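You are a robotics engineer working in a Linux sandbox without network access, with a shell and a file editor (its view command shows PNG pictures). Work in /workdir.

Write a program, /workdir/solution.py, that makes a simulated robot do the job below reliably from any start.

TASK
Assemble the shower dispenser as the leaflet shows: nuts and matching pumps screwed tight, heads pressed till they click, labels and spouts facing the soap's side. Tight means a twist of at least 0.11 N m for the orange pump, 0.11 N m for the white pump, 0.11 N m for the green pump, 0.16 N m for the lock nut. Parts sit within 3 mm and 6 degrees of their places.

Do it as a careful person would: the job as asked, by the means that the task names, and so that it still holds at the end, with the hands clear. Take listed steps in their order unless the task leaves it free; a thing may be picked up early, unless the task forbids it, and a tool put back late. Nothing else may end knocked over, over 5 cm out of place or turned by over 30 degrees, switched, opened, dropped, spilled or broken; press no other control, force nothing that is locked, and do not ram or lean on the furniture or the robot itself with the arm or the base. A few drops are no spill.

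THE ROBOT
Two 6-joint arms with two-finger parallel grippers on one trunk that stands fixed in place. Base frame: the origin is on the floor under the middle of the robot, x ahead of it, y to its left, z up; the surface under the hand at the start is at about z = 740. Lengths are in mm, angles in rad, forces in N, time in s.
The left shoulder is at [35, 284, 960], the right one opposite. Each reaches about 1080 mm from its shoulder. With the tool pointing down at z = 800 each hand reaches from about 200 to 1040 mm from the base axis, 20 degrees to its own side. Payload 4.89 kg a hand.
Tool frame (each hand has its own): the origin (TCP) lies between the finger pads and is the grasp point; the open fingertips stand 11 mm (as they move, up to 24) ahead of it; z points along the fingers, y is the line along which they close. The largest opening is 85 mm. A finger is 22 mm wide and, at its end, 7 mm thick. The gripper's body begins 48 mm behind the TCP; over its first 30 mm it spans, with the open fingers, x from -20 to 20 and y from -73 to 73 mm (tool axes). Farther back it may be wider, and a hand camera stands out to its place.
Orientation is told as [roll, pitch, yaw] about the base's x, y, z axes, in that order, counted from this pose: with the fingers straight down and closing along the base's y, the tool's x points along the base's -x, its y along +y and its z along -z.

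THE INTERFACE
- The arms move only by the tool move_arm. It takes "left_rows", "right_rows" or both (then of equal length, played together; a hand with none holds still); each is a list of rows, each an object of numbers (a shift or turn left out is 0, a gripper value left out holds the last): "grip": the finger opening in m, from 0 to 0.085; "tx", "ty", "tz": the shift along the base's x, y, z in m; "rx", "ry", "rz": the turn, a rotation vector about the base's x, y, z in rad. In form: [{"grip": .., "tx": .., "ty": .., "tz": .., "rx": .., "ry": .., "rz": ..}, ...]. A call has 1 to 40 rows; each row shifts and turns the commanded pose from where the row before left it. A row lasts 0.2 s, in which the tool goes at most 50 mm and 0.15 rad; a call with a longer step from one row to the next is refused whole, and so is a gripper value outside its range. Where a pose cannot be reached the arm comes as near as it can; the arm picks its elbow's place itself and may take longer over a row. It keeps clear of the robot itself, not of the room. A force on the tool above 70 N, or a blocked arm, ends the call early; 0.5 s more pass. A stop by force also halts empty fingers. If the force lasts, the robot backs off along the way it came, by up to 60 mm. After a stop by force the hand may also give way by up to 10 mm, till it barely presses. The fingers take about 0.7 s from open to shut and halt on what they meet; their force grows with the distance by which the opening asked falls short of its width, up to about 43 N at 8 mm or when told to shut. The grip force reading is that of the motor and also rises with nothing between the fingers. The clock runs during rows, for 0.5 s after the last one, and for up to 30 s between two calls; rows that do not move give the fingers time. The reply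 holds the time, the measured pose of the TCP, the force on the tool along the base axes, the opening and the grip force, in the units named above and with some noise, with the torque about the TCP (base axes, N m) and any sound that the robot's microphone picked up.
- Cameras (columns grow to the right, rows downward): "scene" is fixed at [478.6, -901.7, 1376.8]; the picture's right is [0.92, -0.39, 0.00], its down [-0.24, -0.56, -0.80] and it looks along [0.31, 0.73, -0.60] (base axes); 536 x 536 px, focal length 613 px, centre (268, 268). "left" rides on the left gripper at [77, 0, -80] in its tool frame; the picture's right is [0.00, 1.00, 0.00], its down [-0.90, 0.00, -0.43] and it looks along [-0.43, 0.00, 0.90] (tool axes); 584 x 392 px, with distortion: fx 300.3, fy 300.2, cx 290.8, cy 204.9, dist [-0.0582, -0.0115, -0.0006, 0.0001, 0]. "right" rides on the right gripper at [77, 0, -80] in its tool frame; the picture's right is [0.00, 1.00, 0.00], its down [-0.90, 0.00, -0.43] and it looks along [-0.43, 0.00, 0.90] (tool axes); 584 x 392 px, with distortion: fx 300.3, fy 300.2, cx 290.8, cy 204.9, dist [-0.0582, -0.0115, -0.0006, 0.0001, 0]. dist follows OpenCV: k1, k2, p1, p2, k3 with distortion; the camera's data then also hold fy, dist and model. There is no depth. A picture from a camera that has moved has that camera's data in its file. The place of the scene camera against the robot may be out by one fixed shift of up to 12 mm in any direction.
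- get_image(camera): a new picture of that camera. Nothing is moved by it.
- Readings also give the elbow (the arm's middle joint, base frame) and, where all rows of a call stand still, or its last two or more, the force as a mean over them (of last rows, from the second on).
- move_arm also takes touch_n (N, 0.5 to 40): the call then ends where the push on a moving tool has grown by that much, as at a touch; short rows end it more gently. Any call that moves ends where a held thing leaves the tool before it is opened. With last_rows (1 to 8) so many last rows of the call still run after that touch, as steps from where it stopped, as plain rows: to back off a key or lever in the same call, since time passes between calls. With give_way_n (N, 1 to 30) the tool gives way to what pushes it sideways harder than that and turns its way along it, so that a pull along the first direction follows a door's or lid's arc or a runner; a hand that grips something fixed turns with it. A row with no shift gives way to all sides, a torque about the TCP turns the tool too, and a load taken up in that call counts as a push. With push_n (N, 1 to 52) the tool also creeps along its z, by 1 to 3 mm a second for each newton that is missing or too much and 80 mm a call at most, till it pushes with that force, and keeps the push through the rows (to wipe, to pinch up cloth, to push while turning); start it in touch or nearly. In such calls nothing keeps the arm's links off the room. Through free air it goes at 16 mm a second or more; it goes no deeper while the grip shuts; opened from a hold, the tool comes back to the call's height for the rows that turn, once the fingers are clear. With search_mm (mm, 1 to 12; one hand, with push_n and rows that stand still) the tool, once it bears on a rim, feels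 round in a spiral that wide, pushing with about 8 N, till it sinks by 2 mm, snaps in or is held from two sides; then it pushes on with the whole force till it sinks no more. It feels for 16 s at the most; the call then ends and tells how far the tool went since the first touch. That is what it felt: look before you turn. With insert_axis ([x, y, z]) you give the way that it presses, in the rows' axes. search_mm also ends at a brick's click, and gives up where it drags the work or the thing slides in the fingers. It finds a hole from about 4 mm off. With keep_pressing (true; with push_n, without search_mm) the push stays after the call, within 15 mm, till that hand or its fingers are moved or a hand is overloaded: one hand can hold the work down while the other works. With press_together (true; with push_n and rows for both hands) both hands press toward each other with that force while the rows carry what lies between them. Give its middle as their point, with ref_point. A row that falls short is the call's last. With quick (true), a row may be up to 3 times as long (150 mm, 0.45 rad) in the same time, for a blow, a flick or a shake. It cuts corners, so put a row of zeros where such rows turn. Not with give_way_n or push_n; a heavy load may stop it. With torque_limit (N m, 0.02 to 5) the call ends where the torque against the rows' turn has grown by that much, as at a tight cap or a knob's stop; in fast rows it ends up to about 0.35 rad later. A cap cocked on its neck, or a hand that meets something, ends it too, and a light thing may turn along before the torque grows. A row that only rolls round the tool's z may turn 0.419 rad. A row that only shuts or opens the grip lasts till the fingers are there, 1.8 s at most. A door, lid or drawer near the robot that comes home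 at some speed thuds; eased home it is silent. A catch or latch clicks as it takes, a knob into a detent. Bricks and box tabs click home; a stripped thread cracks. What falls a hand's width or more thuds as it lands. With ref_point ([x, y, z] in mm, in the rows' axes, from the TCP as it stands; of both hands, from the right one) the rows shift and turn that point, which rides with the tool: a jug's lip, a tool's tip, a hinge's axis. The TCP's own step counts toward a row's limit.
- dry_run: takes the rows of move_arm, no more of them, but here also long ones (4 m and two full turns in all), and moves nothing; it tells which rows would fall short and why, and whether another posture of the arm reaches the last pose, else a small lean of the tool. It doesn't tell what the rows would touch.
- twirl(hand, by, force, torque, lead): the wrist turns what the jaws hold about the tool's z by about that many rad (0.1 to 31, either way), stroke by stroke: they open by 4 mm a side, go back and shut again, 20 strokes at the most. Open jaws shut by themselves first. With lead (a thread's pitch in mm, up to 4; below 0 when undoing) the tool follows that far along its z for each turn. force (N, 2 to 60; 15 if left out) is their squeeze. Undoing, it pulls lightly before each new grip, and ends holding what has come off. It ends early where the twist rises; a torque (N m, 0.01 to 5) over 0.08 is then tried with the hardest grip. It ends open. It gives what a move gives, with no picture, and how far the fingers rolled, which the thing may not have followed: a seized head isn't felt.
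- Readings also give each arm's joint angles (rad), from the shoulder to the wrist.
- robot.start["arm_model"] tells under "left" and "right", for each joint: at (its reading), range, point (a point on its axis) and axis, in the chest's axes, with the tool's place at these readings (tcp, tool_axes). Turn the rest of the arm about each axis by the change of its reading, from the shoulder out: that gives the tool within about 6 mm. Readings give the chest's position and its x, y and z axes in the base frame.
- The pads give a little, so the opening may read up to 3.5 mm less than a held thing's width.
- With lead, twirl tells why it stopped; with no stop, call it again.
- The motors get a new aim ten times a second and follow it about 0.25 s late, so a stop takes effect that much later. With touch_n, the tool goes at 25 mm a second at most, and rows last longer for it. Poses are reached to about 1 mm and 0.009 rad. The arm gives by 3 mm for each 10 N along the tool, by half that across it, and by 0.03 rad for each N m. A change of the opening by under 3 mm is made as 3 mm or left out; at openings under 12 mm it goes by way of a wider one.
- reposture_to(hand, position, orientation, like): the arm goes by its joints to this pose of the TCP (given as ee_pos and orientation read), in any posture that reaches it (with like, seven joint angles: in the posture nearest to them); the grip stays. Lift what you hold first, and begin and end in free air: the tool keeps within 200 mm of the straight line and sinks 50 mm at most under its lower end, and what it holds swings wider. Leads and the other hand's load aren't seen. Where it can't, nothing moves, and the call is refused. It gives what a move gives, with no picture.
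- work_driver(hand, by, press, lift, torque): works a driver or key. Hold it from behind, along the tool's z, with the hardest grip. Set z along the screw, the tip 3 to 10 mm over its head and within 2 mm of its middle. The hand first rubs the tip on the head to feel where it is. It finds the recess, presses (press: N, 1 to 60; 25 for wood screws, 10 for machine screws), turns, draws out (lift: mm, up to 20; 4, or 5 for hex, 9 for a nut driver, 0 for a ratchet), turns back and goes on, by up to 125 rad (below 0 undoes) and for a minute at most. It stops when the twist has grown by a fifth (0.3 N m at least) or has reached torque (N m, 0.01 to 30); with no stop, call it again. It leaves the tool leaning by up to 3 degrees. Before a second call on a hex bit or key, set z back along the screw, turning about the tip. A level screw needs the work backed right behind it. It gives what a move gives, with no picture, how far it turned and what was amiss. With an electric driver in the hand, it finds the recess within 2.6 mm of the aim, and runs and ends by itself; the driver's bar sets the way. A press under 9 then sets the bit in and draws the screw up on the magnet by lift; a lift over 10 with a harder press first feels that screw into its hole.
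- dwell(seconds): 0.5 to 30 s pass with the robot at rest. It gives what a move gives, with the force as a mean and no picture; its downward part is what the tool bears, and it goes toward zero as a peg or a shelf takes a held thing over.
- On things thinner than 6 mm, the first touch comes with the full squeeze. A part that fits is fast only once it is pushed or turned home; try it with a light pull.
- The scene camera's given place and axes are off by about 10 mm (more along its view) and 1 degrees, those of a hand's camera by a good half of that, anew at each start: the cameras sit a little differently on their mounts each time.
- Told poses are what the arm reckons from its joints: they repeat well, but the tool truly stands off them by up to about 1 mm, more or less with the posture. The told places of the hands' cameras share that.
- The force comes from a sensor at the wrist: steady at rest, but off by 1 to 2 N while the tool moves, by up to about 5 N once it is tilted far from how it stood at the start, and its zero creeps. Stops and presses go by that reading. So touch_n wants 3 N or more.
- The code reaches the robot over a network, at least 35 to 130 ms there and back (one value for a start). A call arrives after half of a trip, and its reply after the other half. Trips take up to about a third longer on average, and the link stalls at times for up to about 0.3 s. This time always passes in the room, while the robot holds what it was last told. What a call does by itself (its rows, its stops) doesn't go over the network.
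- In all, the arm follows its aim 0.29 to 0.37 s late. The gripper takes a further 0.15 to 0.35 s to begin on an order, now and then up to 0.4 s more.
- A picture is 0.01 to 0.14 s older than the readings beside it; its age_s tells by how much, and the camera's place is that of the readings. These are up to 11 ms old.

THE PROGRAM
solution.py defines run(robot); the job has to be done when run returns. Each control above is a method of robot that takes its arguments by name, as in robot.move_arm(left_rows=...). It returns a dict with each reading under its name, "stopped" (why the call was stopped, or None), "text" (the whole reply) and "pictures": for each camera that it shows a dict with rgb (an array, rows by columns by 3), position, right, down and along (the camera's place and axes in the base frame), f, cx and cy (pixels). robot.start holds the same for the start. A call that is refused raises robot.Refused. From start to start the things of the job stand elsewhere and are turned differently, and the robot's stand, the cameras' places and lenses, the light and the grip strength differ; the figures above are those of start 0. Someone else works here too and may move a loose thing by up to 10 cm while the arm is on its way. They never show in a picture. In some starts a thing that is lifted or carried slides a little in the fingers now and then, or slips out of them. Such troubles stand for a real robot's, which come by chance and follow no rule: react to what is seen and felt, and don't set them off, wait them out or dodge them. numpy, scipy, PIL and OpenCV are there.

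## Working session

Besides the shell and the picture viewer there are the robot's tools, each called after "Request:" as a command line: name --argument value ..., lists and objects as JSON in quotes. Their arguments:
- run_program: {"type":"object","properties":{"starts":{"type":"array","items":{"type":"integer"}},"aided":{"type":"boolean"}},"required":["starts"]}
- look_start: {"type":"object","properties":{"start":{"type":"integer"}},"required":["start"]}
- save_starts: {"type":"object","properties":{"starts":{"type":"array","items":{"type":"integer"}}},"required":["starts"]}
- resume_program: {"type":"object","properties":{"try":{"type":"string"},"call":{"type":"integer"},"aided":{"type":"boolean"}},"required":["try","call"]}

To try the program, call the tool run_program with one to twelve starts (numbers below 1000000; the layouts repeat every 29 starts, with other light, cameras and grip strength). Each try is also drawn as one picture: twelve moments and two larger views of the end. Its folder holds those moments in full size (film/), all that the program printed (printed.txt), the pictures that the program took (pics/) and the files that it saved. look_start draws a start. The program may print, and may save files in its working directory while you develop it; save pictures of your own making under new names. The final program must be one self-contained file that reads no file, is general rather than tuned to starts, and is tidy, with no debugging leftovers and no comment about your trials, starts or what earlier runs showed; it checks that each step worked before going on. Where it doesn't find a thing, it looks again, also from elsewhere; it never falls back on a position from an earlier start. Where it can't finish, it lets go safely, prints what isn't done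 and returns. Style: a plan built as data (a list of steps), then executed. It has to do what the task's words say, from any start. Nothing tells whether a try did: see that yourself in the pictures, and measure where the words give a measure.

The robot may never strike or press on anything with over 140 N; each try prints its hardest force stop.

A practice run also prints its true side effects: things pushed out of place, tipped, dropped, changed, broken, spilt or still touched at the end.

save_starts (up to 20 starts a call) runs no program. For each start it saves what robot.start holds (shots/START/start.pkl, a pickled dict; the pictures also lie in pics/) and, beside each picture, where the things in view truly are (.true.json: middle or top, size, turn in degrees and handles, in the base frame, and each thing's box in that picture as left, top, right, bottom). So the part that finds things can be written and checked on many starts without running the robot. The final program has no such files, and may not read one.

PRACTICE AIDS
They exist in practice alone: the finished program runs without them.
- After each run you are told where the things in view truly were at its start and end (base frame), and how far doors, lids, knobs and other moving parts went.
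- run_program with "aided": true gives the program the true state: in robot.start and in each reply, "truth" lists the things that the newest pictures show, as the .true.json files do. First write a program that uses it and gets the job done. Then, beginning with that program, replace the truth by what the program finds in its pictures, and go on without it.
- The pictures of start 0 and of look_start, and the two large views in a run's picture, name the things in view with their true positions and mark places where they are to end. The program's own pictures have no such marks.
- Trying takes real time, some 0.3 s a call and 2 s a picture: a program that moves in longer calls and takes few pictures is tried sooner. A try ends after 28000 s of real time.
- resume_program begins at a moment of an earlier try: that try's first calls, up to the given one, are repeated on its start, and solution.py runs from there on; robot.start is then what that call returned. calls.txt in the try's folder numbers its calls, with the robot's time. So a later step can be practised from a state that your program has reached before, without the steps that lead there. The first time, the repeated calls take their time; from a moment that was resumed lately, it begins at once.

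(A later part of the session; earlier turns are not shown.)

```bash
cd /workdir; cat src/k_job.py
```

```text
# ---------------------------------------------------------------- moving and looking

def note(*words):
    pass


# Poses from which a hand looks over its half of the table: x, y outward from that half's middle, z, yaw, pitch.
TOUR = ((700, 200, 1040, 0, 0), (820, 180, 1040, 0, -0.15), (720, 0, 1040, 0.8, 0), (620, 0, 1000, 0, -0.35),
        (740, 0, 1060, 0, 0.3), (700, -200, 1040, 0, 0), (800, -200, 1040, -0.3, -0.15), (720, 0, 1040, -0.8, 0),
        (780, 0, 1010, -1.7, 0), (880, -200, 1040, -2.45, 0), (900, -20, 1040, -2.45, 0), (900, 170, 1040, -2.45, 0))
HALVES = {"left": 150.0, "right": -360.0}
LABELLED = 0.65  # the evidence above which a side bears the label


class Lookout:
    """Moves the hands about and keeps track of where things are."""

    def __init__(self, robot):
        link = Link(robot)
        self.hands = [Hand(link, name) for name in HANDS]
        self.world = World([Thing(KINDS[name]) for name in INVENTORY])
        self.tours = 0

    def park(self, hand):
        goal = tool_pose(430, hand.side * 560, 1120)
        if distance(hand.pose, goal) > 20:
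            path = route(self.world, hand, goal)
            if not path:
                raise Failed("the hand has no way back")
            hand.move(path)

    def visit(self, hand, goals, opening=None, room=8.0):
        """Goes to the first of these poses to which there is a clear path. Tells if there was one."""
        for goal in goals:
            path = route(self.world, hand, goal, opening or 0.0, room)
            if path:
                self.park(self.hands[hand is self.hands[0]])
                hand.move(path, opening)
                return True
        return False

    def travel(self, hand, goal, opening=None):
        if not self.visit(hand, [goal], opening, room=-1.0):
            raise Failed("there is no clear path")

    def look_down(self, hand, point, near, opening=None):
        """A view from straight above the point, the hand turned as in the pose `near`; none if it can't get there."""
        if hand.load and hand.load.thing.kind.labelled and tilts_of(near) > 0.3:
            return []  # an open bottle stays upright
        heading = np.arctan2(near[1, 1], near[0, 1]) - np.pi / 2
        over = tool_pose(*point, heading) @ shift(x=-CAMERA[0])
        goals = [hand.arm.within_reach(shift(z=up) @ over) for up in (80, 120, 160, 200)]
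        return [hand.look()] if self.visit(hand, goals, opening) else []

    def look_at(self, hands, point, outward):
        """A view of a point on a face that looks this way; none if none of these hands gets there."""
        poses = vantages(self.world, point, outward)
        return next(([hand.look()] for hand in hands if self.visit(hand, poses)), [])

    def tour(self):
        """Views of the whole table, each time from other places. The first tour calibrates the cameras."""
        views, swing = [], np.sin(2.0 * self.tours)
        for hand in self.hands[::-1]:
            own = []
            for x, y, z, yaw, pitch in TOUR:
                pose = tool_pose(x, HALVES[hand.name] + hand.side * y + 60 * swing, z, hand.side * yaw + 0.3 * swing, pitch)
                if self.visit(hand, [hand.arm.within_reach(shift(z=up) @ pose) for up in (0, 50)], OPEN):
                    own.append(hand.look())
            if not own:
                continue
            if not self.tours:
                hand.mount = calibrate(own)
                for view in own:
                    view.remount(hand.mount)
            wood = table_colour(own)
            for view in own:
                view.wood = wood
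            views += own
        self.tours += 1
        return views

    def survey(self):
        """Looks over the table, and finds what is lost or no longer where it was."""
        world, views = self.world, self.tour()
        for thing in [thing for thing in world.placed() if thing.seat is None and thing.kind.name in INVENTORY]:
            others = world.bodies(thing)
            pose, share = thing.kind.fit(thing.pose, nearest(views, thing.kind.shape, thing.pose, others), 2.0, others)
            note("verify", thing.kind.name, (pose - thing.pose)[:3, 3].round(1), round(share, 2))
            if share > thing.kind.clear - 0.1:
                world.place(thing, pose)
            else:
                world.lose(thing)
        lost = [thing for thing in world.things if thing.pose is None and thing.seat is None]
        self.find(lost, views)
        if any(thing.pose is None for thing in lost):
            views += self.tour()
            self.find(lost, views)
        for thing in lost:
            note("found", thing.kind.name, thing.pose is not None and (thing.pose[:3, 3].round(1), round(np.degrees(yaw_of(thing.pose)))))
            if thing.kind.labelled and thing.pose is not None:
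                self.find_label(thing, views)

    def find(self, lost, views):
        world = self.world
        finder = Finder(views, world)
        finder.find([thing for thing in lost if thing is world.rack])
        if world.rack.pose is None:
            return
        if not world.table:
            finder.find(world.named("bar"))
            world.wall, world.side = finder.bounds()
            world.things += [Thing(KINDS["bar rest"], shift(*bar.pose[:2, 3], TABLE) @ turn(z=yaw_of(bar.pose)))
                             for bar in world.named("bar") if bar.pose is not None]
        finder.find(lost, [(step.part, world.rack.pose @ step.seat) for step in PLAN])
        world.table = world.table or [thing.pose[:2, 3] for thing in world.placed()]

    def find_label(self, bottle, views):
        """Turns the bottle's frame so that its label is toward -y."""
        bodies = self.world.bodies(bottle)
        evidence = label_evidence(bottle, views, bodies)
        for side in np.flatnonzero(np.isnan(evidence)):
            if np.isnan(evidence).sum() > 1 and not (evidence > LABELLED).any():
                face = bottle.pose @ turn(z=side * np.pi / 2)
                views = views + self.look_at(self.hands[::-1], carry(face, (0, -25, 50)), -face[:3, 1])
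                evidence = label_evidence(bottle, views, bodies)
        note("label", bottle.kind.name, evidence.round(2))
        bottle.pose = bottle.pose @ turn(z=np.nan_to_num(evidence, nan=LABELLED).argmax() * np.pi / 2)

    def measure(self, thing, views, reach=4.0):
        """Fits the thing to these close views. It must be there in the newest one that would show it."""
        kind, others = thing.kind, self.world.bodies(thing)
        views = [view for view in views if in_sight(view, trace(view, kind.shape, thing.pose)[0], others).sum() > 30]
        if views:
            pose = kind.fit(thing.pose, views, reach, others)[0]
            share = kind.fit(pose, views[-1:], 0.5, others)[1]
            note("measure", kind.name, len(views), (pose - thing.pose)[:3, 3].round(2), rotation_between(thing.pose, pose).round(3), round(share, 2))
            if share < kind.clear - 0.25:
                raise Failed(f"the {kind.name} is not where it was")
            self.world.place(thing, pose)


# ---------------------------------------------------------------- taking things and setting them down

class Handler(Lookout):
    """Takes things from the table and puts them back."""

    pull = 0  # how far the rack is about to be drawn toward the robot

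    def close_in(self, thing, hand, grasp):
        """Shuts the fingers on the thing. Returns the tool's pose that was meant."""
        views = self.look_down(hand, thing.top, thing.pose @ grasp.pose, grasp.wide)
        self.travel(hand, thing.pose @ grasp.pose @ shift(z=-STANDOFF), grasp.wide)
        self.measure(thing if thing.seat is None else self.world.rack, views + [hand.look()])
        goal = thing.pose @ grasp.pose
        hand.move(line(hand.aim, goal @ shift(z=-STANDOFF / 2)))
        if hand.feel(goal, 8) and distance(hand.pose, goal) > 2.5:
            hand.snags.append(hand.pose)
            raise Failed(f"the fingers met something on their way round the {thing.kind.name}")
        hand.grip(grasp.width - 10)
        note("gripped", thing.kind.name, hand.opening, hand.force, (inverse(goal) @ hand.pose)[:3, 3].round(2))
        if hand.opening < grasp.width - 5:
            self.world.lose(thing)
        if abs(hand.opening - grasp.width + 1) > 4:
            raise Failed(f"the fingers missed the {thing.kind.name}")
        return goal

    def take(self, thing, way):
        hand, grasp = way.hand, way.grasp
        note("take", thing.kind.name, hand.name, "tilts", tilts_of(thing.pose @ grasp.pose).round(2), tilts_of(way.goal @ grasp.pose).round(2), "width", grasp.width, "to", way.goal[:3, 3].round())
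        off = inverse(self.close_in(thing, hand, grasp)) @ hand.pose
        hold = inverse(grasp.pose @ shift(x=off[0, 3], z=off[2, 3]) @ turn(y=off[0, 2]))
        hand.load = Load(thing, grasp, hold, hand.look())
        rise = RISE if thing.seat is None else thing.kind.entry
        self.world.lose(thing)
        hand.move([hand.arm.within_reach(pose) for pose in line(hand.aim, shift(z=rise) @ hand.aim, 8)], rest=0)

    def withdraw(self, hand, opening):
        """Opens the fingers and draws them straight back."""
        hand.load = None
        hand.grip(opening)
        hand.move([hand.arm.within_reach(pose) for pose in line(hand.aim, hand.aim @ shift(z=-STANDOFF), 15)])

    def set_down(self, hand, pose):
        load = hand.load
        self.travel(hand, hand.arm.within_reach(shift(z=RISE) @ pose @ inverse(load.hold)))
        hand.look()
        hand.move(line(hand.aim, shift(z=RISE - 5) @ pose @ inverse(load.hold)))
        sag = max((pose @ inverse(load.hold) - pose @ inverse(load.first_hold))[2, 3], 0)
        hand.feel(shift(z=-3 - sag) @ pose @ inverse(load.hold), 4, 3)
        load.thing.pose = pose
        self.withdraw(hand, load.grasp.loose)

    def clear(self, things, depth=0):
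        """Sets these things aside."""
        if things is None or depth > 2:
            raise Failed("there is no room for the hand")
        for thing in things:
            self.set_aside(thing, self.free(thing, depth + 1))

    def free(self, thing, depth=0):
        """The costs of taking the thing, once what hinders that has been set aside."""
        def costs(world):
            return taking_costs(world, self.hands, thing)

        self.clear(hinderers(self.world, thing, thing.middle, costs), depth)
        return costs(self.world)

    def way_aside(self, thing, taking, onward=None):
        way = stopover(self.world.changed(more=self.foreseen(self.pull)), self.hands, thing, taking, onward)
        if way is None:
            raise Failed(f"there is no place to set the {thing.kind.name} down")
        return way

    def set_aside(self, thing, taking, onward=None):
        way = self.way_aside(thing, taking, onward)
        self.take(thing, way)
        self.set_down(way.hand, way.goal)

    def put_back(self, hand):
        """Sets what the hand holds down where it lay, or, if that has been tried, on a free spot."""
        load = hand.load
        pose, load.origin = load.origin, None
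        if pose is None:
            held = [[other is hand and grasp is load.grasp for grasp in load.thing.kind.grasps] for other in self.hands]
            pose = self.way_aside(load.thing, np.where(held, 0, np.inf)).goal
        self.set_down(hand, pose)

    def foreseen(self, pull):
        """The rack along its way if it is drawn this far, and then the plan's parts as they will stand."""
        rack = self.world.rack
        way = line(rack.pose, shift(x=-pull) @ rack.pose)
        return ([Thing(rack.kind, pose, shift()) for pose in way]
                + [Thing(KINDS[step.part], way[-1] @ step.seat, step.seat) for step in PLAN if step.action != "draw"])

    def fetch(self, name, seat):
        """Takes a part of this name so that it can be seated, by way of a stopover if need be."""
        world, hands = self.world, self.hands
        for _ in range(4):
            askew = world.at(name, seat)
            parts = [askew] if askew else [thing for thing in world.loose() if thing.kind.name == name]
            if not parts or world.rack.pose is None:
                raise Failed(f"no {name} or no rack is in sight")
            goal = world.rack.pose @ seat

            def seating(world):
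                return seating_costs(world, hands, parts[0], goal)

            self.clear(hinderers(world, parts[0], goal[:3, 3], seating))
            onward = seating(world.changed(without=parts))
            takings = {thing: taking_costs(world, hands, thing) for thing in parts}
            thing = min(parts, key=lambda part: ((takings[part] + onward).min(), takings[part].min()))
            taking = self.free(thing)
            way = cheapest(hands, thing, taking + seating_costs(world, hands, thing, goal), alike(thing.kind, goal))
            if way:
                self.take(thing, way)
                return way
            self.set_aside(thing, taking, onward.min(0))
        raise Failed(f"the {name} can't be taken to its seat")

    def empty_hands(self):
        """Puts back what the hands hold, and draws them out from between the things."""
        for hand in self.hands:
            if hand.load:
                self.put_back(hand)
            elif hand.pose[2, 3] < TABLE + TALLEST + FAR:
                self.withdraw(hand, hand.opening + 8)


# ---------------------------------------------------------------- the plan

@dataclass(eq=False)
class Step:
    action: str  # a method of Job
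    part: str
    seat: np.ndarray  # the part's pose in the rack's frame when the step is done
    lead: float = 0.0  # of its thread
    torque: float = 0.0
    play: float = 4.0  # how far to the side the part may show; all but the soap are guided by their seats

    def __str__(self):
        return f"{self.action} the {self.part} at x = {self.seat[0, 3]:.0f} mm of the rack"


POCKETS = tuple(zip(COLOURS, (-PITCH, 0.0, PITCH)))
PLAN = (*(Step("lay", colour + " bottle", shift(x, 0, FLOOR)) for colour, x in POCKETS),
        Step("lay", "bar", shift(0, 0, FLOOR + SHOULDER)),
        Step("draw", "white bottle", shift(0, 0, FLOOR)),
        *(Step("screw", "nut", shift(x, 0, NUT_SEAT), lead=1.0, torque=0.22) for x in (-POST, POST)),
        *(Step("screw", colour + " pump", shift(x, 0, PUMP_SEAT), lead=3.6, torque=0.16) for colour, x in POCKETS),
        *(Step("press", "head", shift(x, 0, HEAD_SEAT)) for _, x in POCKETS),
        Step("lay", "dish", shift(0, TRAY, FLOOR)),
        Step("lay", "soap", shift(0, TRAY, SOAP_SEAT), play=2.0))
ATTEMPTS = 8
HEIGHT_PLAY = 3.6  # how far above or below its seat a part may show
MOST_PULL = 98  # how far the rack may be drawn toward the robot
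SLACK = 5  # how far the hand goes before the rack follows


class Job(Handler):
    """Carries out the plan's steps."""

    def make_room(self):
        """Sets aside what lies in the rack's way, and what the growing dispenser would hem in."""
        world, hands = self.world, self.hands
        if world.rack.pose is None:
            raise Failed("the rack is not in sight")
        foreseen = self.foreseen(self.pull)
        for thing in world.loose():
            last = max(number for number, part in enumerate(foreseen) if part.kind is thing.kind)
            bare = world.changed(without=world.loose(), more=[thing])
            swept = self.pull and World(foreseen).gaps(carry_spheres(thing.pose, thing.kind.shape.spheres))[0] < 6
            hemmed = not possible(taking_costs(bare.changed(more=foreseen[:last]), hands, thing))
            if swept or hemmed and possible(taking_costs(bare, hands, thing)):
                self.set_aside(thing, self.free(thing))

    def buildable(self, pull):
        """Whether a hand gets to every open seat if the rack is drawn this far."""
        world = self.world
        built = world.changed(without=[thing for thing in world.things if thing.kind.grasps or thing is world.rack])
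        for part in self.foreseen(pull):
            if part.kind.grasps and not world.at(part.kind.name, part.seat):
                if not possible(seating_costs(built, self.hands, part, part.pose)):
                    return False
            built.things.append(part)
        return True

    def draw(self, step):
        """If some seats are out of reach, draws the rack toward the robot by a part that stands in it."""
        world = self.world
        self.pull = next((pull for pull in range(0, MOST_PULL, 7) if self.buildable(pull - 7)), 0)
        note("pull", self.pull)
        if self.pull:
            self.make_room()
            thing = world.at(step.part, step.seat)
            way = cheapest(self.hands, thing, grasp_costs(world, self.hands, thing, [thing.pose], 0, 0.3, 0.6), [thing.pose])
            if way is None:
                raise Failed("the rack can't be drawn nearer")
            start = self.close_in(thing, way.hand, way.grasp)
            way.hand.move(line(start, shift(x=-self.pull - SLACK) @ start, 4))
            world.place(world.rack, shift(x=-self.pull) @ world.rack.pose)
            self.pull = 0
            self.withdraw(way.hand, way.grasp.loose)
            self.measure(world.rack, [way.hand.look()])
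            self.make_room()

    def bring(self, step):
        """Holds the step's part over its seat; one that slid on the way is taken anew. Returns way and views."""
        kind = KINDS[step.part]
        for regrips in range(3, -1, -1):
            way = self.fetch(step.part, step.seat)
            hand, load = way.hand, way.hand.load
            views = self.look_down(hand, way.goal[:3, 3] + UP * 10, way.goal @ inverse(load.hold))
            if not (load.slid and regrips):
                self.travel(hand, hand.arm.within_reach(shift(z=kind.perch + kind.entry) @ way.goal @ inverse(load.hold)))
                views.append(hand.look())
            if not (load.slid and regrips):
                return way, views
            self.put_back(hand)

    def insert(self, step):
        """Sets the step's part on its seat, or on its thread or stem. Returns the way; the fingers still hold it."""
        world, kind = self.world, KINDS[step.part]
        way, views = self.bring(step)
        hand, load, known = way.hand, way.hand.load, world.rack.pose
        seat = shift(*step.seat[:3, 3]) @ turn(z=yaw_of(inverse(known) @ way.goal))
        self.measure(world.rack, views, 2.0)
        if distance(world.rack.pose, known) > 1.7:  # the load hides too much, and the fit has caught on other edges
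            world.place(world.rack, known)
        home = world.rack.pose @ seat
        if kind.mate:
            home, share = fit_edges(kind.mate, home, views, (1, 1, 0, 0, 0, 0))
            note("mate", (home - world.rack.pose @ seat)[:3, 3].round(2), round(share, 2))
        goal, before = home @ inverse(load.hold), np.inf
        above = shift(z=kind.perch + kind.entry) @ goal
        hand.move(line(hand.aim, above, 10))
        while True:
            hand.feel(shift(z=goal[2, 3] - 3 - hand.aim[2, 3]) @ hand.aim, 4, 3)
            note("lowered", (hand.pose - goal)[:3, 3].round(2))
            height = hand.pose[2, 3] - goal[2, 3]
            if height < kind.perch + max(1.8 * kind.drop, 3):
                world.mount(load.thing, shift(z=np.clip(height, 0, kind.perch)) @ inverse(world.rack.pose) @ home)
                hand.load = None
                return way
            if height > before - 2:
                hand.move(line(hand.aim, shift(z=above[2, 3] - hand.aim[2, 3]) @ hand.aim, 10))
                raise Failed(f"the {step.part} does not go in")
            before = height
            hand.search(8, 3)

    def hold_upright(self, step):
        """Gets the step's part onto its thread or stem, and the fingers round it from straight above."""
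        world = self.world
        if not world.at(step.part, step.seat):
            way = self.insert(step)
            if tilts_of(way.hand.pose) < 0.03:
                return way
            self.withdraw(way.hand, way.grasp.loose)
        thing = world.at(step.part, step.seat)
        way = upright_way(world, self.hands, thing)
        if way is None:
            raise Failed(f"the {step.part} can't be gripped from above")
        world.mount(thing, inverse(world.rack.pose) @ way.goal)
        self.close_in(thing, way.hand, way.grasp)
        way.hand.feel(shift(z=-9) @ way.hand.aim, 4, 2)
        return way

    def inspect(self, step, way):
        """Lets go of the step's part and checks, also from the front, that it sits on its seat."""
        world, hand, kind = self.world, way.hand, KINDS[step.part]
        thing, rack = world.at(step.part, step.seat), world.rack
        self.withdraw(hand, way.grasp.loose)
        front = carry(rack.pose @ step.seat, (0, kind.shape.low[1] - 3, kind.shape.high[2]))
        views = [hand.look()] + self.look_at([hand], front, -rack.pose[:3, 1])
        self.measure(rack, views, 2.0)
        spread, others = (1.5, 1.5, 2.5, 0.01, 0.01, max(0.05, 2 * kind.swivel) * (kind.turns < 3)), world.bodies(thing)
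        home = shift(z=step.seat[2, 3] - thing.seat[2, 3]) @ thing.pose
        pose, share = max((fit_edges(kind.shape, shift(z=up) @ home, views, spread, others) for up in {0, kind.perch}),
                          key=lambda fit: fit[1])
        if abs(pose - home)[2, 3] < HEIGHT_PLAY:
            pose = fit_edges(kind.shape, home, views, np.multiply(spread, (1, 1, 0, 0, 0, 1)), others)[0]
        world.mount(thing, inverse(rack.pose) @ shift(*pose[:3, 3]) @ turn(z=yaw_of(pose)))
        note("inspect", step.part, len(views), (thing.seat - step.seat)[:3, 3].round(2), rotation_between(home, pose).round(3), round(share, 2))
        if share < kind.clear - 0.3:
            world.lose(thing)
            raise Failed(f"the {step.part} is not on its seat")
        if kind.labelled and label_evidence(thing, views, others)[0] < LABELLED / 2:
            self.find_label(thing, views)
            world.mount(thing, inverse(rack.pose) @ thing.pose)
        x, y, z = (thing.seat - step.seat)[:3, 3]
        askew = wrap(kind.turns * yaw_of(thing.seat)) / kind.turns if kind.turns < 3 else 0
        if np.hypot(x, y) > step.play or abs(z) > 1 or abs(askew) > 0.085:
            raise Failed(f"the {step.part} does not sit right")

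    def lay(self, step):
        self.inspect(step, self.insert(step))

    def screw(self, step):
        way = self.hold_upright(step)
        hand, home = way.hand, (self.world.rack.pose @ step.seat @ way.grasp.pose)[2, 3]
        for _ in range(6):
            left = (hand.pose[2, 3] - home) / step.lead * 2 * np.pi
            stopped = hand.twirl(float(np.clip(left + 2, 6, 31)), step.torque, step.lead * bool(left > -2))
            note("twirled", round(hand.pose[2, 3] - home, 2))
            if stopped:
                break
        self.inspect(step, way)
        if "torque" not in str(stopped):
            raise Failed(f"the {step.part} is not screwed tight")

    def press(self, step):
        way = self.hold_upright(step)
        hand, askew = way.hand, yaw_of(self.world.at(step.part, step.seat).seat)
        if abs(askew) > 0.03:
            hand.roll(askew, 0.05)
        above = shift(z=20) @ hand.pose
        if not hand.click():
            self.withdraw(hand, way.grasp.loose)
            hand.grip(0)
            hand.move(line(hand.aim, above, 10))
            hand.feel(shift(z=-20) @ above, 4, 2)
            hand.click()
        self.inspect(step, way)

    def attempt(self, action, *arguments):
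        """Does this, and after a mishap looks round and does it again."""
        for number in range(ATTEMPTS):
            try:
                if number:
                    self.empty_hands()
                    self.survey()
                return action(*arguments)
            except Failed as failure:
                print(f"Mishap: {failure}")
        raise Failed("too many mishaps")

    def leave(self):
        """Lets go of everything and takes the hands out of the way."""
        for action in (self.empty_hands, *(partial(self.park, hand) for hand in self.hands)):
            try:
                action()
            except Failed as failure:
                print(f"Mishap: {failure}")


def run(robot):
    job, steps = Job(robot), list(PLAN)
    try:
        job.survey()
        job.attempt(job.make_room)
        while steps:
            job.attempt(getattr(job, steps[0].action), steps[0])
            steps.pop(0)
    except Exception as failure:
        print(f"Giving up ({failure}). Not done: {'; '.join(map(str, steps))}")
    job.leave()
```

```bash
cd /workdir; cat src/g_world.py src/h_hand.py
```

```text
# ---------------------------------------------------------------- the things of the job

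@dataclass(eq=False)
class Grasp:
    pose: np.ndarray  # of the tool in the thing's frame
    width: float
    cost: float
    seats: bool  # it is firm and exact enough for seating the thing

    @property
    def wide(self):
        return min(self.width + 14, OPEN)

    @property
    def loose(self):
        return min(self.width + 8, OPEN)


def grasps(height, width, yaws, depths, tilts=range(-45, 46, 15), sides=(0,), frame=shift(), cost=0.0):
    """Ways to close on a thing at this height, the fingertips reaching past it by one of the depths.

    Those with a cost of their own only serve to shift the thing on the table.
    """
    return [Grasp(frame @ shift(z=height) @ turn(z=np.radians(yaw)) @ shift(x=side) @ turn(y=np.radians(tilt)) @ DOWN
                  @ shift(z=depth - fingertip(width)), width, cost + 0.05 * rank + 0.01 * abs(side), not cost)
            for yaw in yaws for tilt in tilts for side in sides for rank, depth in enumerate(depths)]


@dataclass(eq=False)
class Kind:
    name: str
    shape: Shape
    grasps: list = ()
    rests: tuple = (shift(),)  # how it lies on the table, and how else after a fall
    turns: int = 1  # how many turns about z leave it alike
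    labelled: bool = False  # only a label tells its four sides apart
    clear: float = 0.7  # the share of its edges that shows in most light
    swivel: float = 0.005  # how far it may turn about the tool's axis between the fingers
    shimmer: float = 1.0  # how far its edges may seem to move while it is held fast
    entry: float = 0.0  # from how far above its seat it is lowered
    drop: float = 0.0  # how far above its seat it may be let go
    lean: float = 1.4  # how far the tool may lean when it sets it there
    perch: float = 0.0  # how far above its seat it stands till it is screwed or pressed home
    mate: Shape = None  # what it goes onto, in the seat's frame

    def fit(self, pose, views, reach, others):
        """The pose up to about `reach` from this one that fits the views best, and how well. What stands, stays level."""
        shape = self.shape
        if any(abs(pose[2] - (shift(z=TABLE) @ rest)[2]).max() < 1e-4 and rest[2, 2] == 1 for rest in self.rests):
            return fit_edges(shape, pose, views, (reach, reach, 0, 0, 0, reach / shape.radii[2]), others)
        turns = reach / shape.radii * (1, 1, self.turns < 6)
        return fit_edges(shape, pose, views, (*[0.9 * reach] * 3, *turns), others, pose @ shift(*shape.middle))

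    def righted(self, pose):
        """A pose that looks much like this one and suits the grasps: top up, and a round thing not rolled."""
        pose = pose @ self.shape.flip if pose[2, 2] < -0.5 else pose
        if self.turns < 6:
            return pose
        x, y, z = pose[:3, 2]
        return shift(*pose[:3, 3]) @ turn(z=np.arctan2(y, x)) @ turn(y=np.arctan2(np.hypot(x, y), z))


COLOURS = ("orange", "white", "green")
LYING = turn(y=np.pi / 2)
QUARTERS = range(0, 360, 90)
FINE_TILTS = range(-40, 41, 8)
ACROSS = [side * tilt for tilt in range(45, 136, 15) for side in (1, -1)]
PUMP_GRASPS = (grasps(0, 2 * COLLAR, (0, 180), (10, 7), range(-150, 151, 15))
               + grasps(0, 2 * COLLAR, (-15, 15, 165, 195), (6,), ACROSS, cost=1)
               + grasps(11, 17.8, (90, 270), (3,), range(-16, 17, 8), frame=inverse(LYING), cost=3)
               + grasps(-23, 10, (0, 180), (7,), ACROSS, cost=1.5))
BOTTLE_GRASPS = (grasps(90, 47.4, QUARTERS, (14, 9))
                 + [grasp for height in (25, 50, 75) for grasp in grasps(height, 47.4, QUARTERS, (5, -12), ACROSS, cost=1)]
                 + [grasp for height in (25, 50, 75)
                    for grasp in grasps(height, 51, [q + side for q in QUARTERS for side in (25, -25)], (-5,), ACROSS, cost=4)]
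                 + grasps(113, 22, range(0, 360, 45), (7,), range(-120, 121, 15), cost=3))
BAR_GRASPS = (grasps(2.5, 39.6, (0, 180), (4, 1), range(-30, 31, 10))
              + grasps(2.5, 39.6, (0, 180), (4, 1), (-10, 0, 10), (-125, -100, -70, -35, 35, 70, 100, 125), cost=1))
NUT_GRASPS = (grasps(7, 23.5, range(0, 360, 20), (4.5, 3, 1.5), range(-30, 31, 15))
              + grasps(10, 23.5, (0, 180), (0,), (-45, 45), cost=1) + grasps(7, 23.5, (0, 180), (5,), ACROSS, cost=2))
SOAP_GRASPS = ([grasp for tilt in FINE_TILTS  # the fingertips' lowest corners stay above the dish's rim
                for grasp in grasps(12.3 + 11 * abs(np.sin(np.radians(tilt))), 60.8, (90, 270), (0,), (tilt,), (0, -6, 6))]
               + grasps(15, 39.2, (0, 180), (2,), (-15, 0, 15))
               + grasps(15, 60.8, (90, 270), (4,), cost=0.5) + grasps(15, 39.2, (0, 180), (4,), cost=0.5))
KINDS = {kind.name: kind for kind in (
    Kind("rack", RACK),
    Kind("holder", HOLDER, turns=2, clear=0.58),
    Kind("bar rest", BAR_REST, turns=2),
    *(Kind(colour + " bottle", bottle_shape(colour), BOTTLE_GRASPS, (shift(), shift(z=23.6) @ LYING),
           labelled=True, entry=75) for colour in COLOURS),
    Kind("bar", BAR, BAR_GRASPS, (shift(z=11.5), shift()), turns=2, entry=42, drop=2.5),
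    Kind("nut", NUT, NUT_GRASPS, (shift(), shift(z=11.7) @ LYING),
         turns=6, clear=0.8, entry=25, lean=0.02, perch=6, mate=STUD),
    *(Kind(colour + " pump", pump_shape(colour), PUMP_GRASPS, (shift(z=COLLAR) @ LYING,),
           turns=24, entry=72, perch=15.5, mate=NECK) for colour in COLOURS),
    Kind("head", HEAD, grasps(15, 23.8, [side * yaw for yaw in range(62, 119, 14) for side in (1, -1)], (8,)),
         swivel=0.08, entry=20, lean=0.02, perch=5.9, mate=STEM),
    Kind("dish", DISH, grasps(13, 74.2, (90, 270), (4.5, 3), FINE_TILTS, (0, -8, 8)) + grasps(11, 53.6, (0, 180), (5,)),
         turns=2, clear=0.62, shimmer=3.0, entry=25, drop=1.5),
    Kind("soap", SOAP, SOAP_GRASPS, turns=2, entry=30))}
INVENTORY = ("rack", "bar", "orange bottle", "green bottle", "white bottle", "dish", "soap", "holder",
             "head", "head", "head", "orange pump", "green pump", "nut", "nut", "white pump")
TALLEST, STANDS = 190.0, 275.0  # the heights of the finished dispenser and of the stands behind it
COUNTER = np.array([-390.0, -60.0, 205.0])  # the corner of a counter, from the stands, the side table and the table top


@dataclass(eq=False)
class Thing:
    kind: Kind
    pose: np.ndarray = None  # None while it is in a hand or lost
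    seat: np.ndarray = None  # its pose in the rack's frame, once it is mounted
    last: np.ndarray = None  # its pose when it was lost

    @property
    def middle(self):
        return carry(self.pose, self.kind.shape.middle)

    @property
    def top(self):
        return np.r_[self.middle[:2], carry(self.pose, self.kind.shape.points)[:, 2].max()]


@dataclass(eq=False)
class World:
    """What is known to lie on the table."""
    things: list
    table: list = ()  # points (x, y) that are known to be on the table
    wall: tuple = ((0.0,), (2000.0,))  # for some y, the x at which the stands at the back begin
    side: float = -np.inf  # the y at which the side table begins

    @property
    def rack(self):
        return self.named("rack")[0]

    def wall_at(self, y):
        return np.interp(y, *self.wall)

    def named(self, name):
        return [thing for thing in self.things if thing.kind.name == name]

    def placed(self, *skip):
        return [thing for thing in self.things if thing.pose is not None and thing not in skip]

    def loose(self):
        """The parts that lie on the table."""
        return [thing for thing in self.placed() if thing.kind.grasps and thing.seat is None]

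    def bodies(self, *skip):
        return [(thing.kind.shape, thing.pose) for thing in self.placed(*skip)]

    def changed(self, without=(), more=()):
        """A world like this one in which to try something out."""
        return replace(self, things=[thing for thing in self.things if thing not in without] + list(more))

    def place(self, thing, pose):
        """Notes where the thing is. What is mounted goes with the rack."""
        thing.pose = pose
        for part in self.things if thing is self.rack else ():
            if part.seat is not None:
                part.pose = None if pose is None else pose @ part.seat

    def lose(self, thing):
        thing.last, thing.seat = thing.pose, None
        self.place(thing, None)

    def mount(self, thing, seat):
        thing.pose, thing.seat = self.rack.pose @ seat, seat

    def at(self, name, seat):
        """The thing of this name that is mounted at this seat or stands over it, or None."""
        return next((thing for thing in self.named(name)
                     if thing.seat is not None and abs(thing.seat - seat)[:2, 3].max() < 10), None)

    def gaps(self, spheres, *skip):
        """For each set of spheres, the least distance from the things, the stands and the counter."""
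        height = spheres[..., 2] - spheres[..., 3] - TABLE
        recess = np.clip(0.15 * (spheres[..., 2] - TABLE), 0, 35)
        gaps = np.maximum(self.wall_at(spheres[..., 1]) + recess - spheres[..., 0] - spheres[..., 3], height - STANDS + 18)
        corner = COUNTER + (min(self.wall[1]), self.side, TABLE)
        gaps = np.minimum(gaps, (spheres[..., :3] - corner).max(-1) - spheres[..., 3])
        low = height < TALLEST + FAR
        near = spheres[low]
        gaps[low] = np.min([gaps[low]] + [shape.gaps(pose, near) for shape, pose in self.bodies(*skip)], 0)
        return gaps.min(-1).clip(max=FAR)


def heights(spheres):
    """For each set of spheres, the least distance from the table."""
    return (spheres[..., 2] - spheres[..., 3]).min(-1) - TABLE


# ---------------------------------------------------------------- the hands

CAMERA = np.array([77.0, 0.0, -80.0])  # in the tool frame


def gripper_spheres(opening):
    """Spheres (x, y, z, radius) in the tool frame that cover fingers, knuckles, body and camera."""
    inner, tip = opening / 2, fingertip(opening)
    half = [(x * (0.85 if z < 5 else 1), inner + 3.5, tip - z, 3.6)
            for x in (-7.5, -2.5, 2.5, 7.5) for z in (3.6, 8.5, 15, 22, 29, 36)]
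    half += [(0, inner + 7, tip - 14, 7), (0, inner + 8, tip - 24, 8), (0, inner + 10, tip - 34, 10),
             (0, inner + 14, tip - 46, 17), (0, 45 + inner / 4, -64, 23), (0, 26, -68, 23), (0, 44, -90, 25)]
    middle = [(0, 0, -69, 22), (0, 0, -105, 44), (0, 0, -135, 44), (-42, 0, -104, 27), (-42, 0, -128, 27),
              (85, 0, -92, 30), (58, 0, -112, 20)]
    return np.array(half + [(x, -y, z, r) for x, y, z, r in half] + middle)


class Link:
    """The robot, with the newest value of each of its readings."""

    def __init__(self, robot):
        self.robot, self.readings = robot, dict(robot.start)

    def call(self, control, **arguments):
        try:
            reply = getattr(self.robot, control)(**arguments)
        except self.robot.Refused as refusal:
            raise Failed(f"{control} was refused: {refusal}") from refusal
        self.readings.update(reply)
        return reply


class Load:
    """A thing in the fingers."""

    def __init__(self, thing, grasp, hold, view):
        self.thing, self.grasp = thing, grasp
        self.origin = thing.pose if thing.seat is None else None  # where it lay on the table
        self.hold = self.first_hold = hold  # its pose in the tool frame
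        self.first_seen = self.seen(view, hold)[0]
        self.slid = False

    def seen(self, view, guess):
        """The pose in the tool frame at which the thing shows, and how well."""
        kind, frame = self.thing.kind, view.tool @ shift(z=fingertip(view.opening) - 6)
        pose, share = fit_edges(kind.shape, view.tool @ guess, [view], (2, 0.3, 2, 0.005, 0.05, kind.swivel), (), frame)
        return inverse(view.tool) @ pose, share

    def follow(self, view):
        """Notes a slide in the fingers, by comparing the thing with how it showed at first."""
        guess = view.tool @ self.hold @ inverse(self.first_hold) @ self.first_seen
        fits = {sag: self.seen(view, inverse(view.tool) @ shift(z=-sag) @ guess) for sag in range(0, 25, 6)}
        seen, share = fits[max(fits, key=lambda sag: fits[sag][1] - 0.15 * bool(sag))]
        apart = edges_apart(view, self.thing.kind.shape, view.tool @ self.first_seen, view.tool @ seen)
        self.slid = apart > self.thing.kind.shimmer or share < 0.45
        note("  seen", self.thing.kind.name, (seen - self.first_seen)[:3, 3].round(2), rotation_between(self.first_seen, seen).round(3), round(share, 2), "apart", round(apart, 2), "SLID" * bool(self.slid))
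        self.hold = seen @ inverse(self.first_seen) @ self.first_hold if self.slid else self.first_hold


class Hand:
    def __init__(self, link, name):
        self.link, self.name = link, name
        self.side = 1 if name == "left" else -1
        self.arm = Kinematics(link.readings["arm_model"][name], np.array(link.readings["chest position"]))
        self.mount = np.eye(4)  # the error of the camera's told place on the hand
        self.aim = self.pose  # the commanded pose, from which rows count
        self.load = None
        self.snags = []  # poses at which the arm met something

    @property
    def pose(self):
        pose = shift(*self.link.readings[self.name + "_ee_pos"])
        angles = self.link.readings[self.name + "_orientation"]
        pose[:3, :3] = Rotation.from_euler("xyz", angles).as_matrix() @ DOWN[:3, :3]
        return pose

    @property
    def opening(self):
        return float(np.clip(self.link.readings[self.name + "_gripper_width"], 0, 86))

    @property
    def force(self):
        return np.array(self.link.readings[self.name + "_wrist_force"])

    def spheres(self, poses, opening):
        """Spheres that cover hand and arm at each of these poses, and which poses are within reach."""
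        poses = np.asarray(poses).reshape(-1, 4, 4)
        joints, fine = self.arm.joints(poses)
        centres, radii = self.arm.bulk(joints)
        arm = np.concatenate([centres, np.broadcast_to(radii[:, None] + 8, (*centres.shape[:2], 1))], 2)
        return np.concatenate([carry_spheres(poses, gripper_spheres(opening)), arm], 1), fine

    def rows(self, rows, **options):
        """Plays these rows and returns the last reply, which tells if they were stopped."""
        for first in range(0, len(rows), 40):
            reply = self.link.call("move_arm", **{self.name + "_rows": rows[first:first + 40]}, **options)
            if reply["stopped"]:
                break
        astray = distance(self.aim, self.pose) > 3 or np.linalg.norm(rotation_between(self.aim, self.pose)) > 0.03
        if reply["stopped"] or astray:
            self.aim = self.pose
        load = self.load
        if load and ("left the tool" in str(reply["stopped"]) or self.opening < load.grasp.width - 7):
            load.thing.last, self.load = self.pose @ load.hold, None
            raise Failed(f"the {load.thing.kind.name} slipped out of the fingers")
        return reply

    def follow(self, poses, grip=None, rest=2, **options):
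        """Goes through these poses, a row each, and stays for `rest` rows."""
        rows = []
        for pose in poses:
            step = np.r_[(pose - self.aim)[:3, 3] / 1000, rotation_between(self.aim, pose)]
            rows.append(dict(zip(("tx", "ty", "tz", "rx", "ry", "rz"), step.tolist())))
            self.aim = pose
        rows += [{"tz": 0.0}] * rest
        if grip is not None:
            rows[0] = {**rows[0], "grip": grip / 1000}
        return self.rows(rows, **options)

    def move(self, poses, grip=None, rest=2):
        """Goes through these poses in free air."""
        reply = self.follow(poses, grip, rest)
        if reply["stopped"]:
            self.snags.append(self.pose)
            raise Failed(reply["stopped"])
        self.aim = between(self.aim, self.pose, 0.3)

    def feel(self, goal, force, step=5.0):
        """Goes straight toward the goal till something pushes back with that force. Tells if something did."""
        start = self.aim
        reply = self.follow(line(start, goal, step), rest=0, touch_n=force)
        if reply["stopped"] and "row's line" in reply["stopped"]:
            way = (goal - start)[:3, 3]
            self.aim = between(start, goal, (self.pose - start)[:3, 3] @ way / (way @ way))
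        note("feel", reply["stopped"] and reply["stopped"][:60], (self.pose - goal)[:3, 3].round(2), self.force)
        return bool(reply["stopped"])

    def search(self, force, width):
        """Feels round for an opening below the held thing and presses it in."""
        reply = self.rows([{"tz": 0.0}] * 3, push_n=force, search_mm=width, insert_axis=[0, 0, -1])
        note("search", [v for k, v in reply.items() if "first touch" in k], (reply["stopped"] or "")[30:70], self.force)
        self.aim = self.pose

    def twirl(self, by, torque, lead):
        """Screws what is between the fingers down. Returns why that stopped early, or None."""
        reply = self.link.call("twirl", hand=self.name, by=by, force=15, torque=torque, lead=lead)
        self.aim = self.pose
        return reply["stopped"]

    def roll(self, angle, torque):
        """Rolls the tool till it meets this torque."""
        self.follow(line(self.aim, self.aim @ turn(z=angle), angle=0.02), torque_limit=torque)

    def grip(self, opening):
        return self.rows([{"grip": min(opening, OPEN) / 1000}])

    def click(self):
        """Pushes harder and harder, unless the fingers slide. Tells if something snapped in."""
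        start = self.pose
        for force in (15, 25, 35, 45, 52):
            heard = str(self.rows([{"tz": 0.0}] * 4, push_n=force).get("heard"))
            note("push", force, self.pose[:3, 3], round(distance(start, self.pose), 1), self.force, heard)
            self.aim = self.pose
            if "snap" in heard or distance(start, self.pose) > 7:
                break
        return "snap" in heard

    def look(self):
        """A new view. A thing in the fingers is measured in it and then masked out."""
        picture = self.link.call("get_image", camera=self.name)["pictures"][self.name]
        view = View(picture, self.pose, self.opening, self.mount)
        if self.load:
            self.load.follow(view)
            view.free &= ~view.cover(self.load.thing.kind.shape.solids, view.tool @ self.load.hold)
        return view
```

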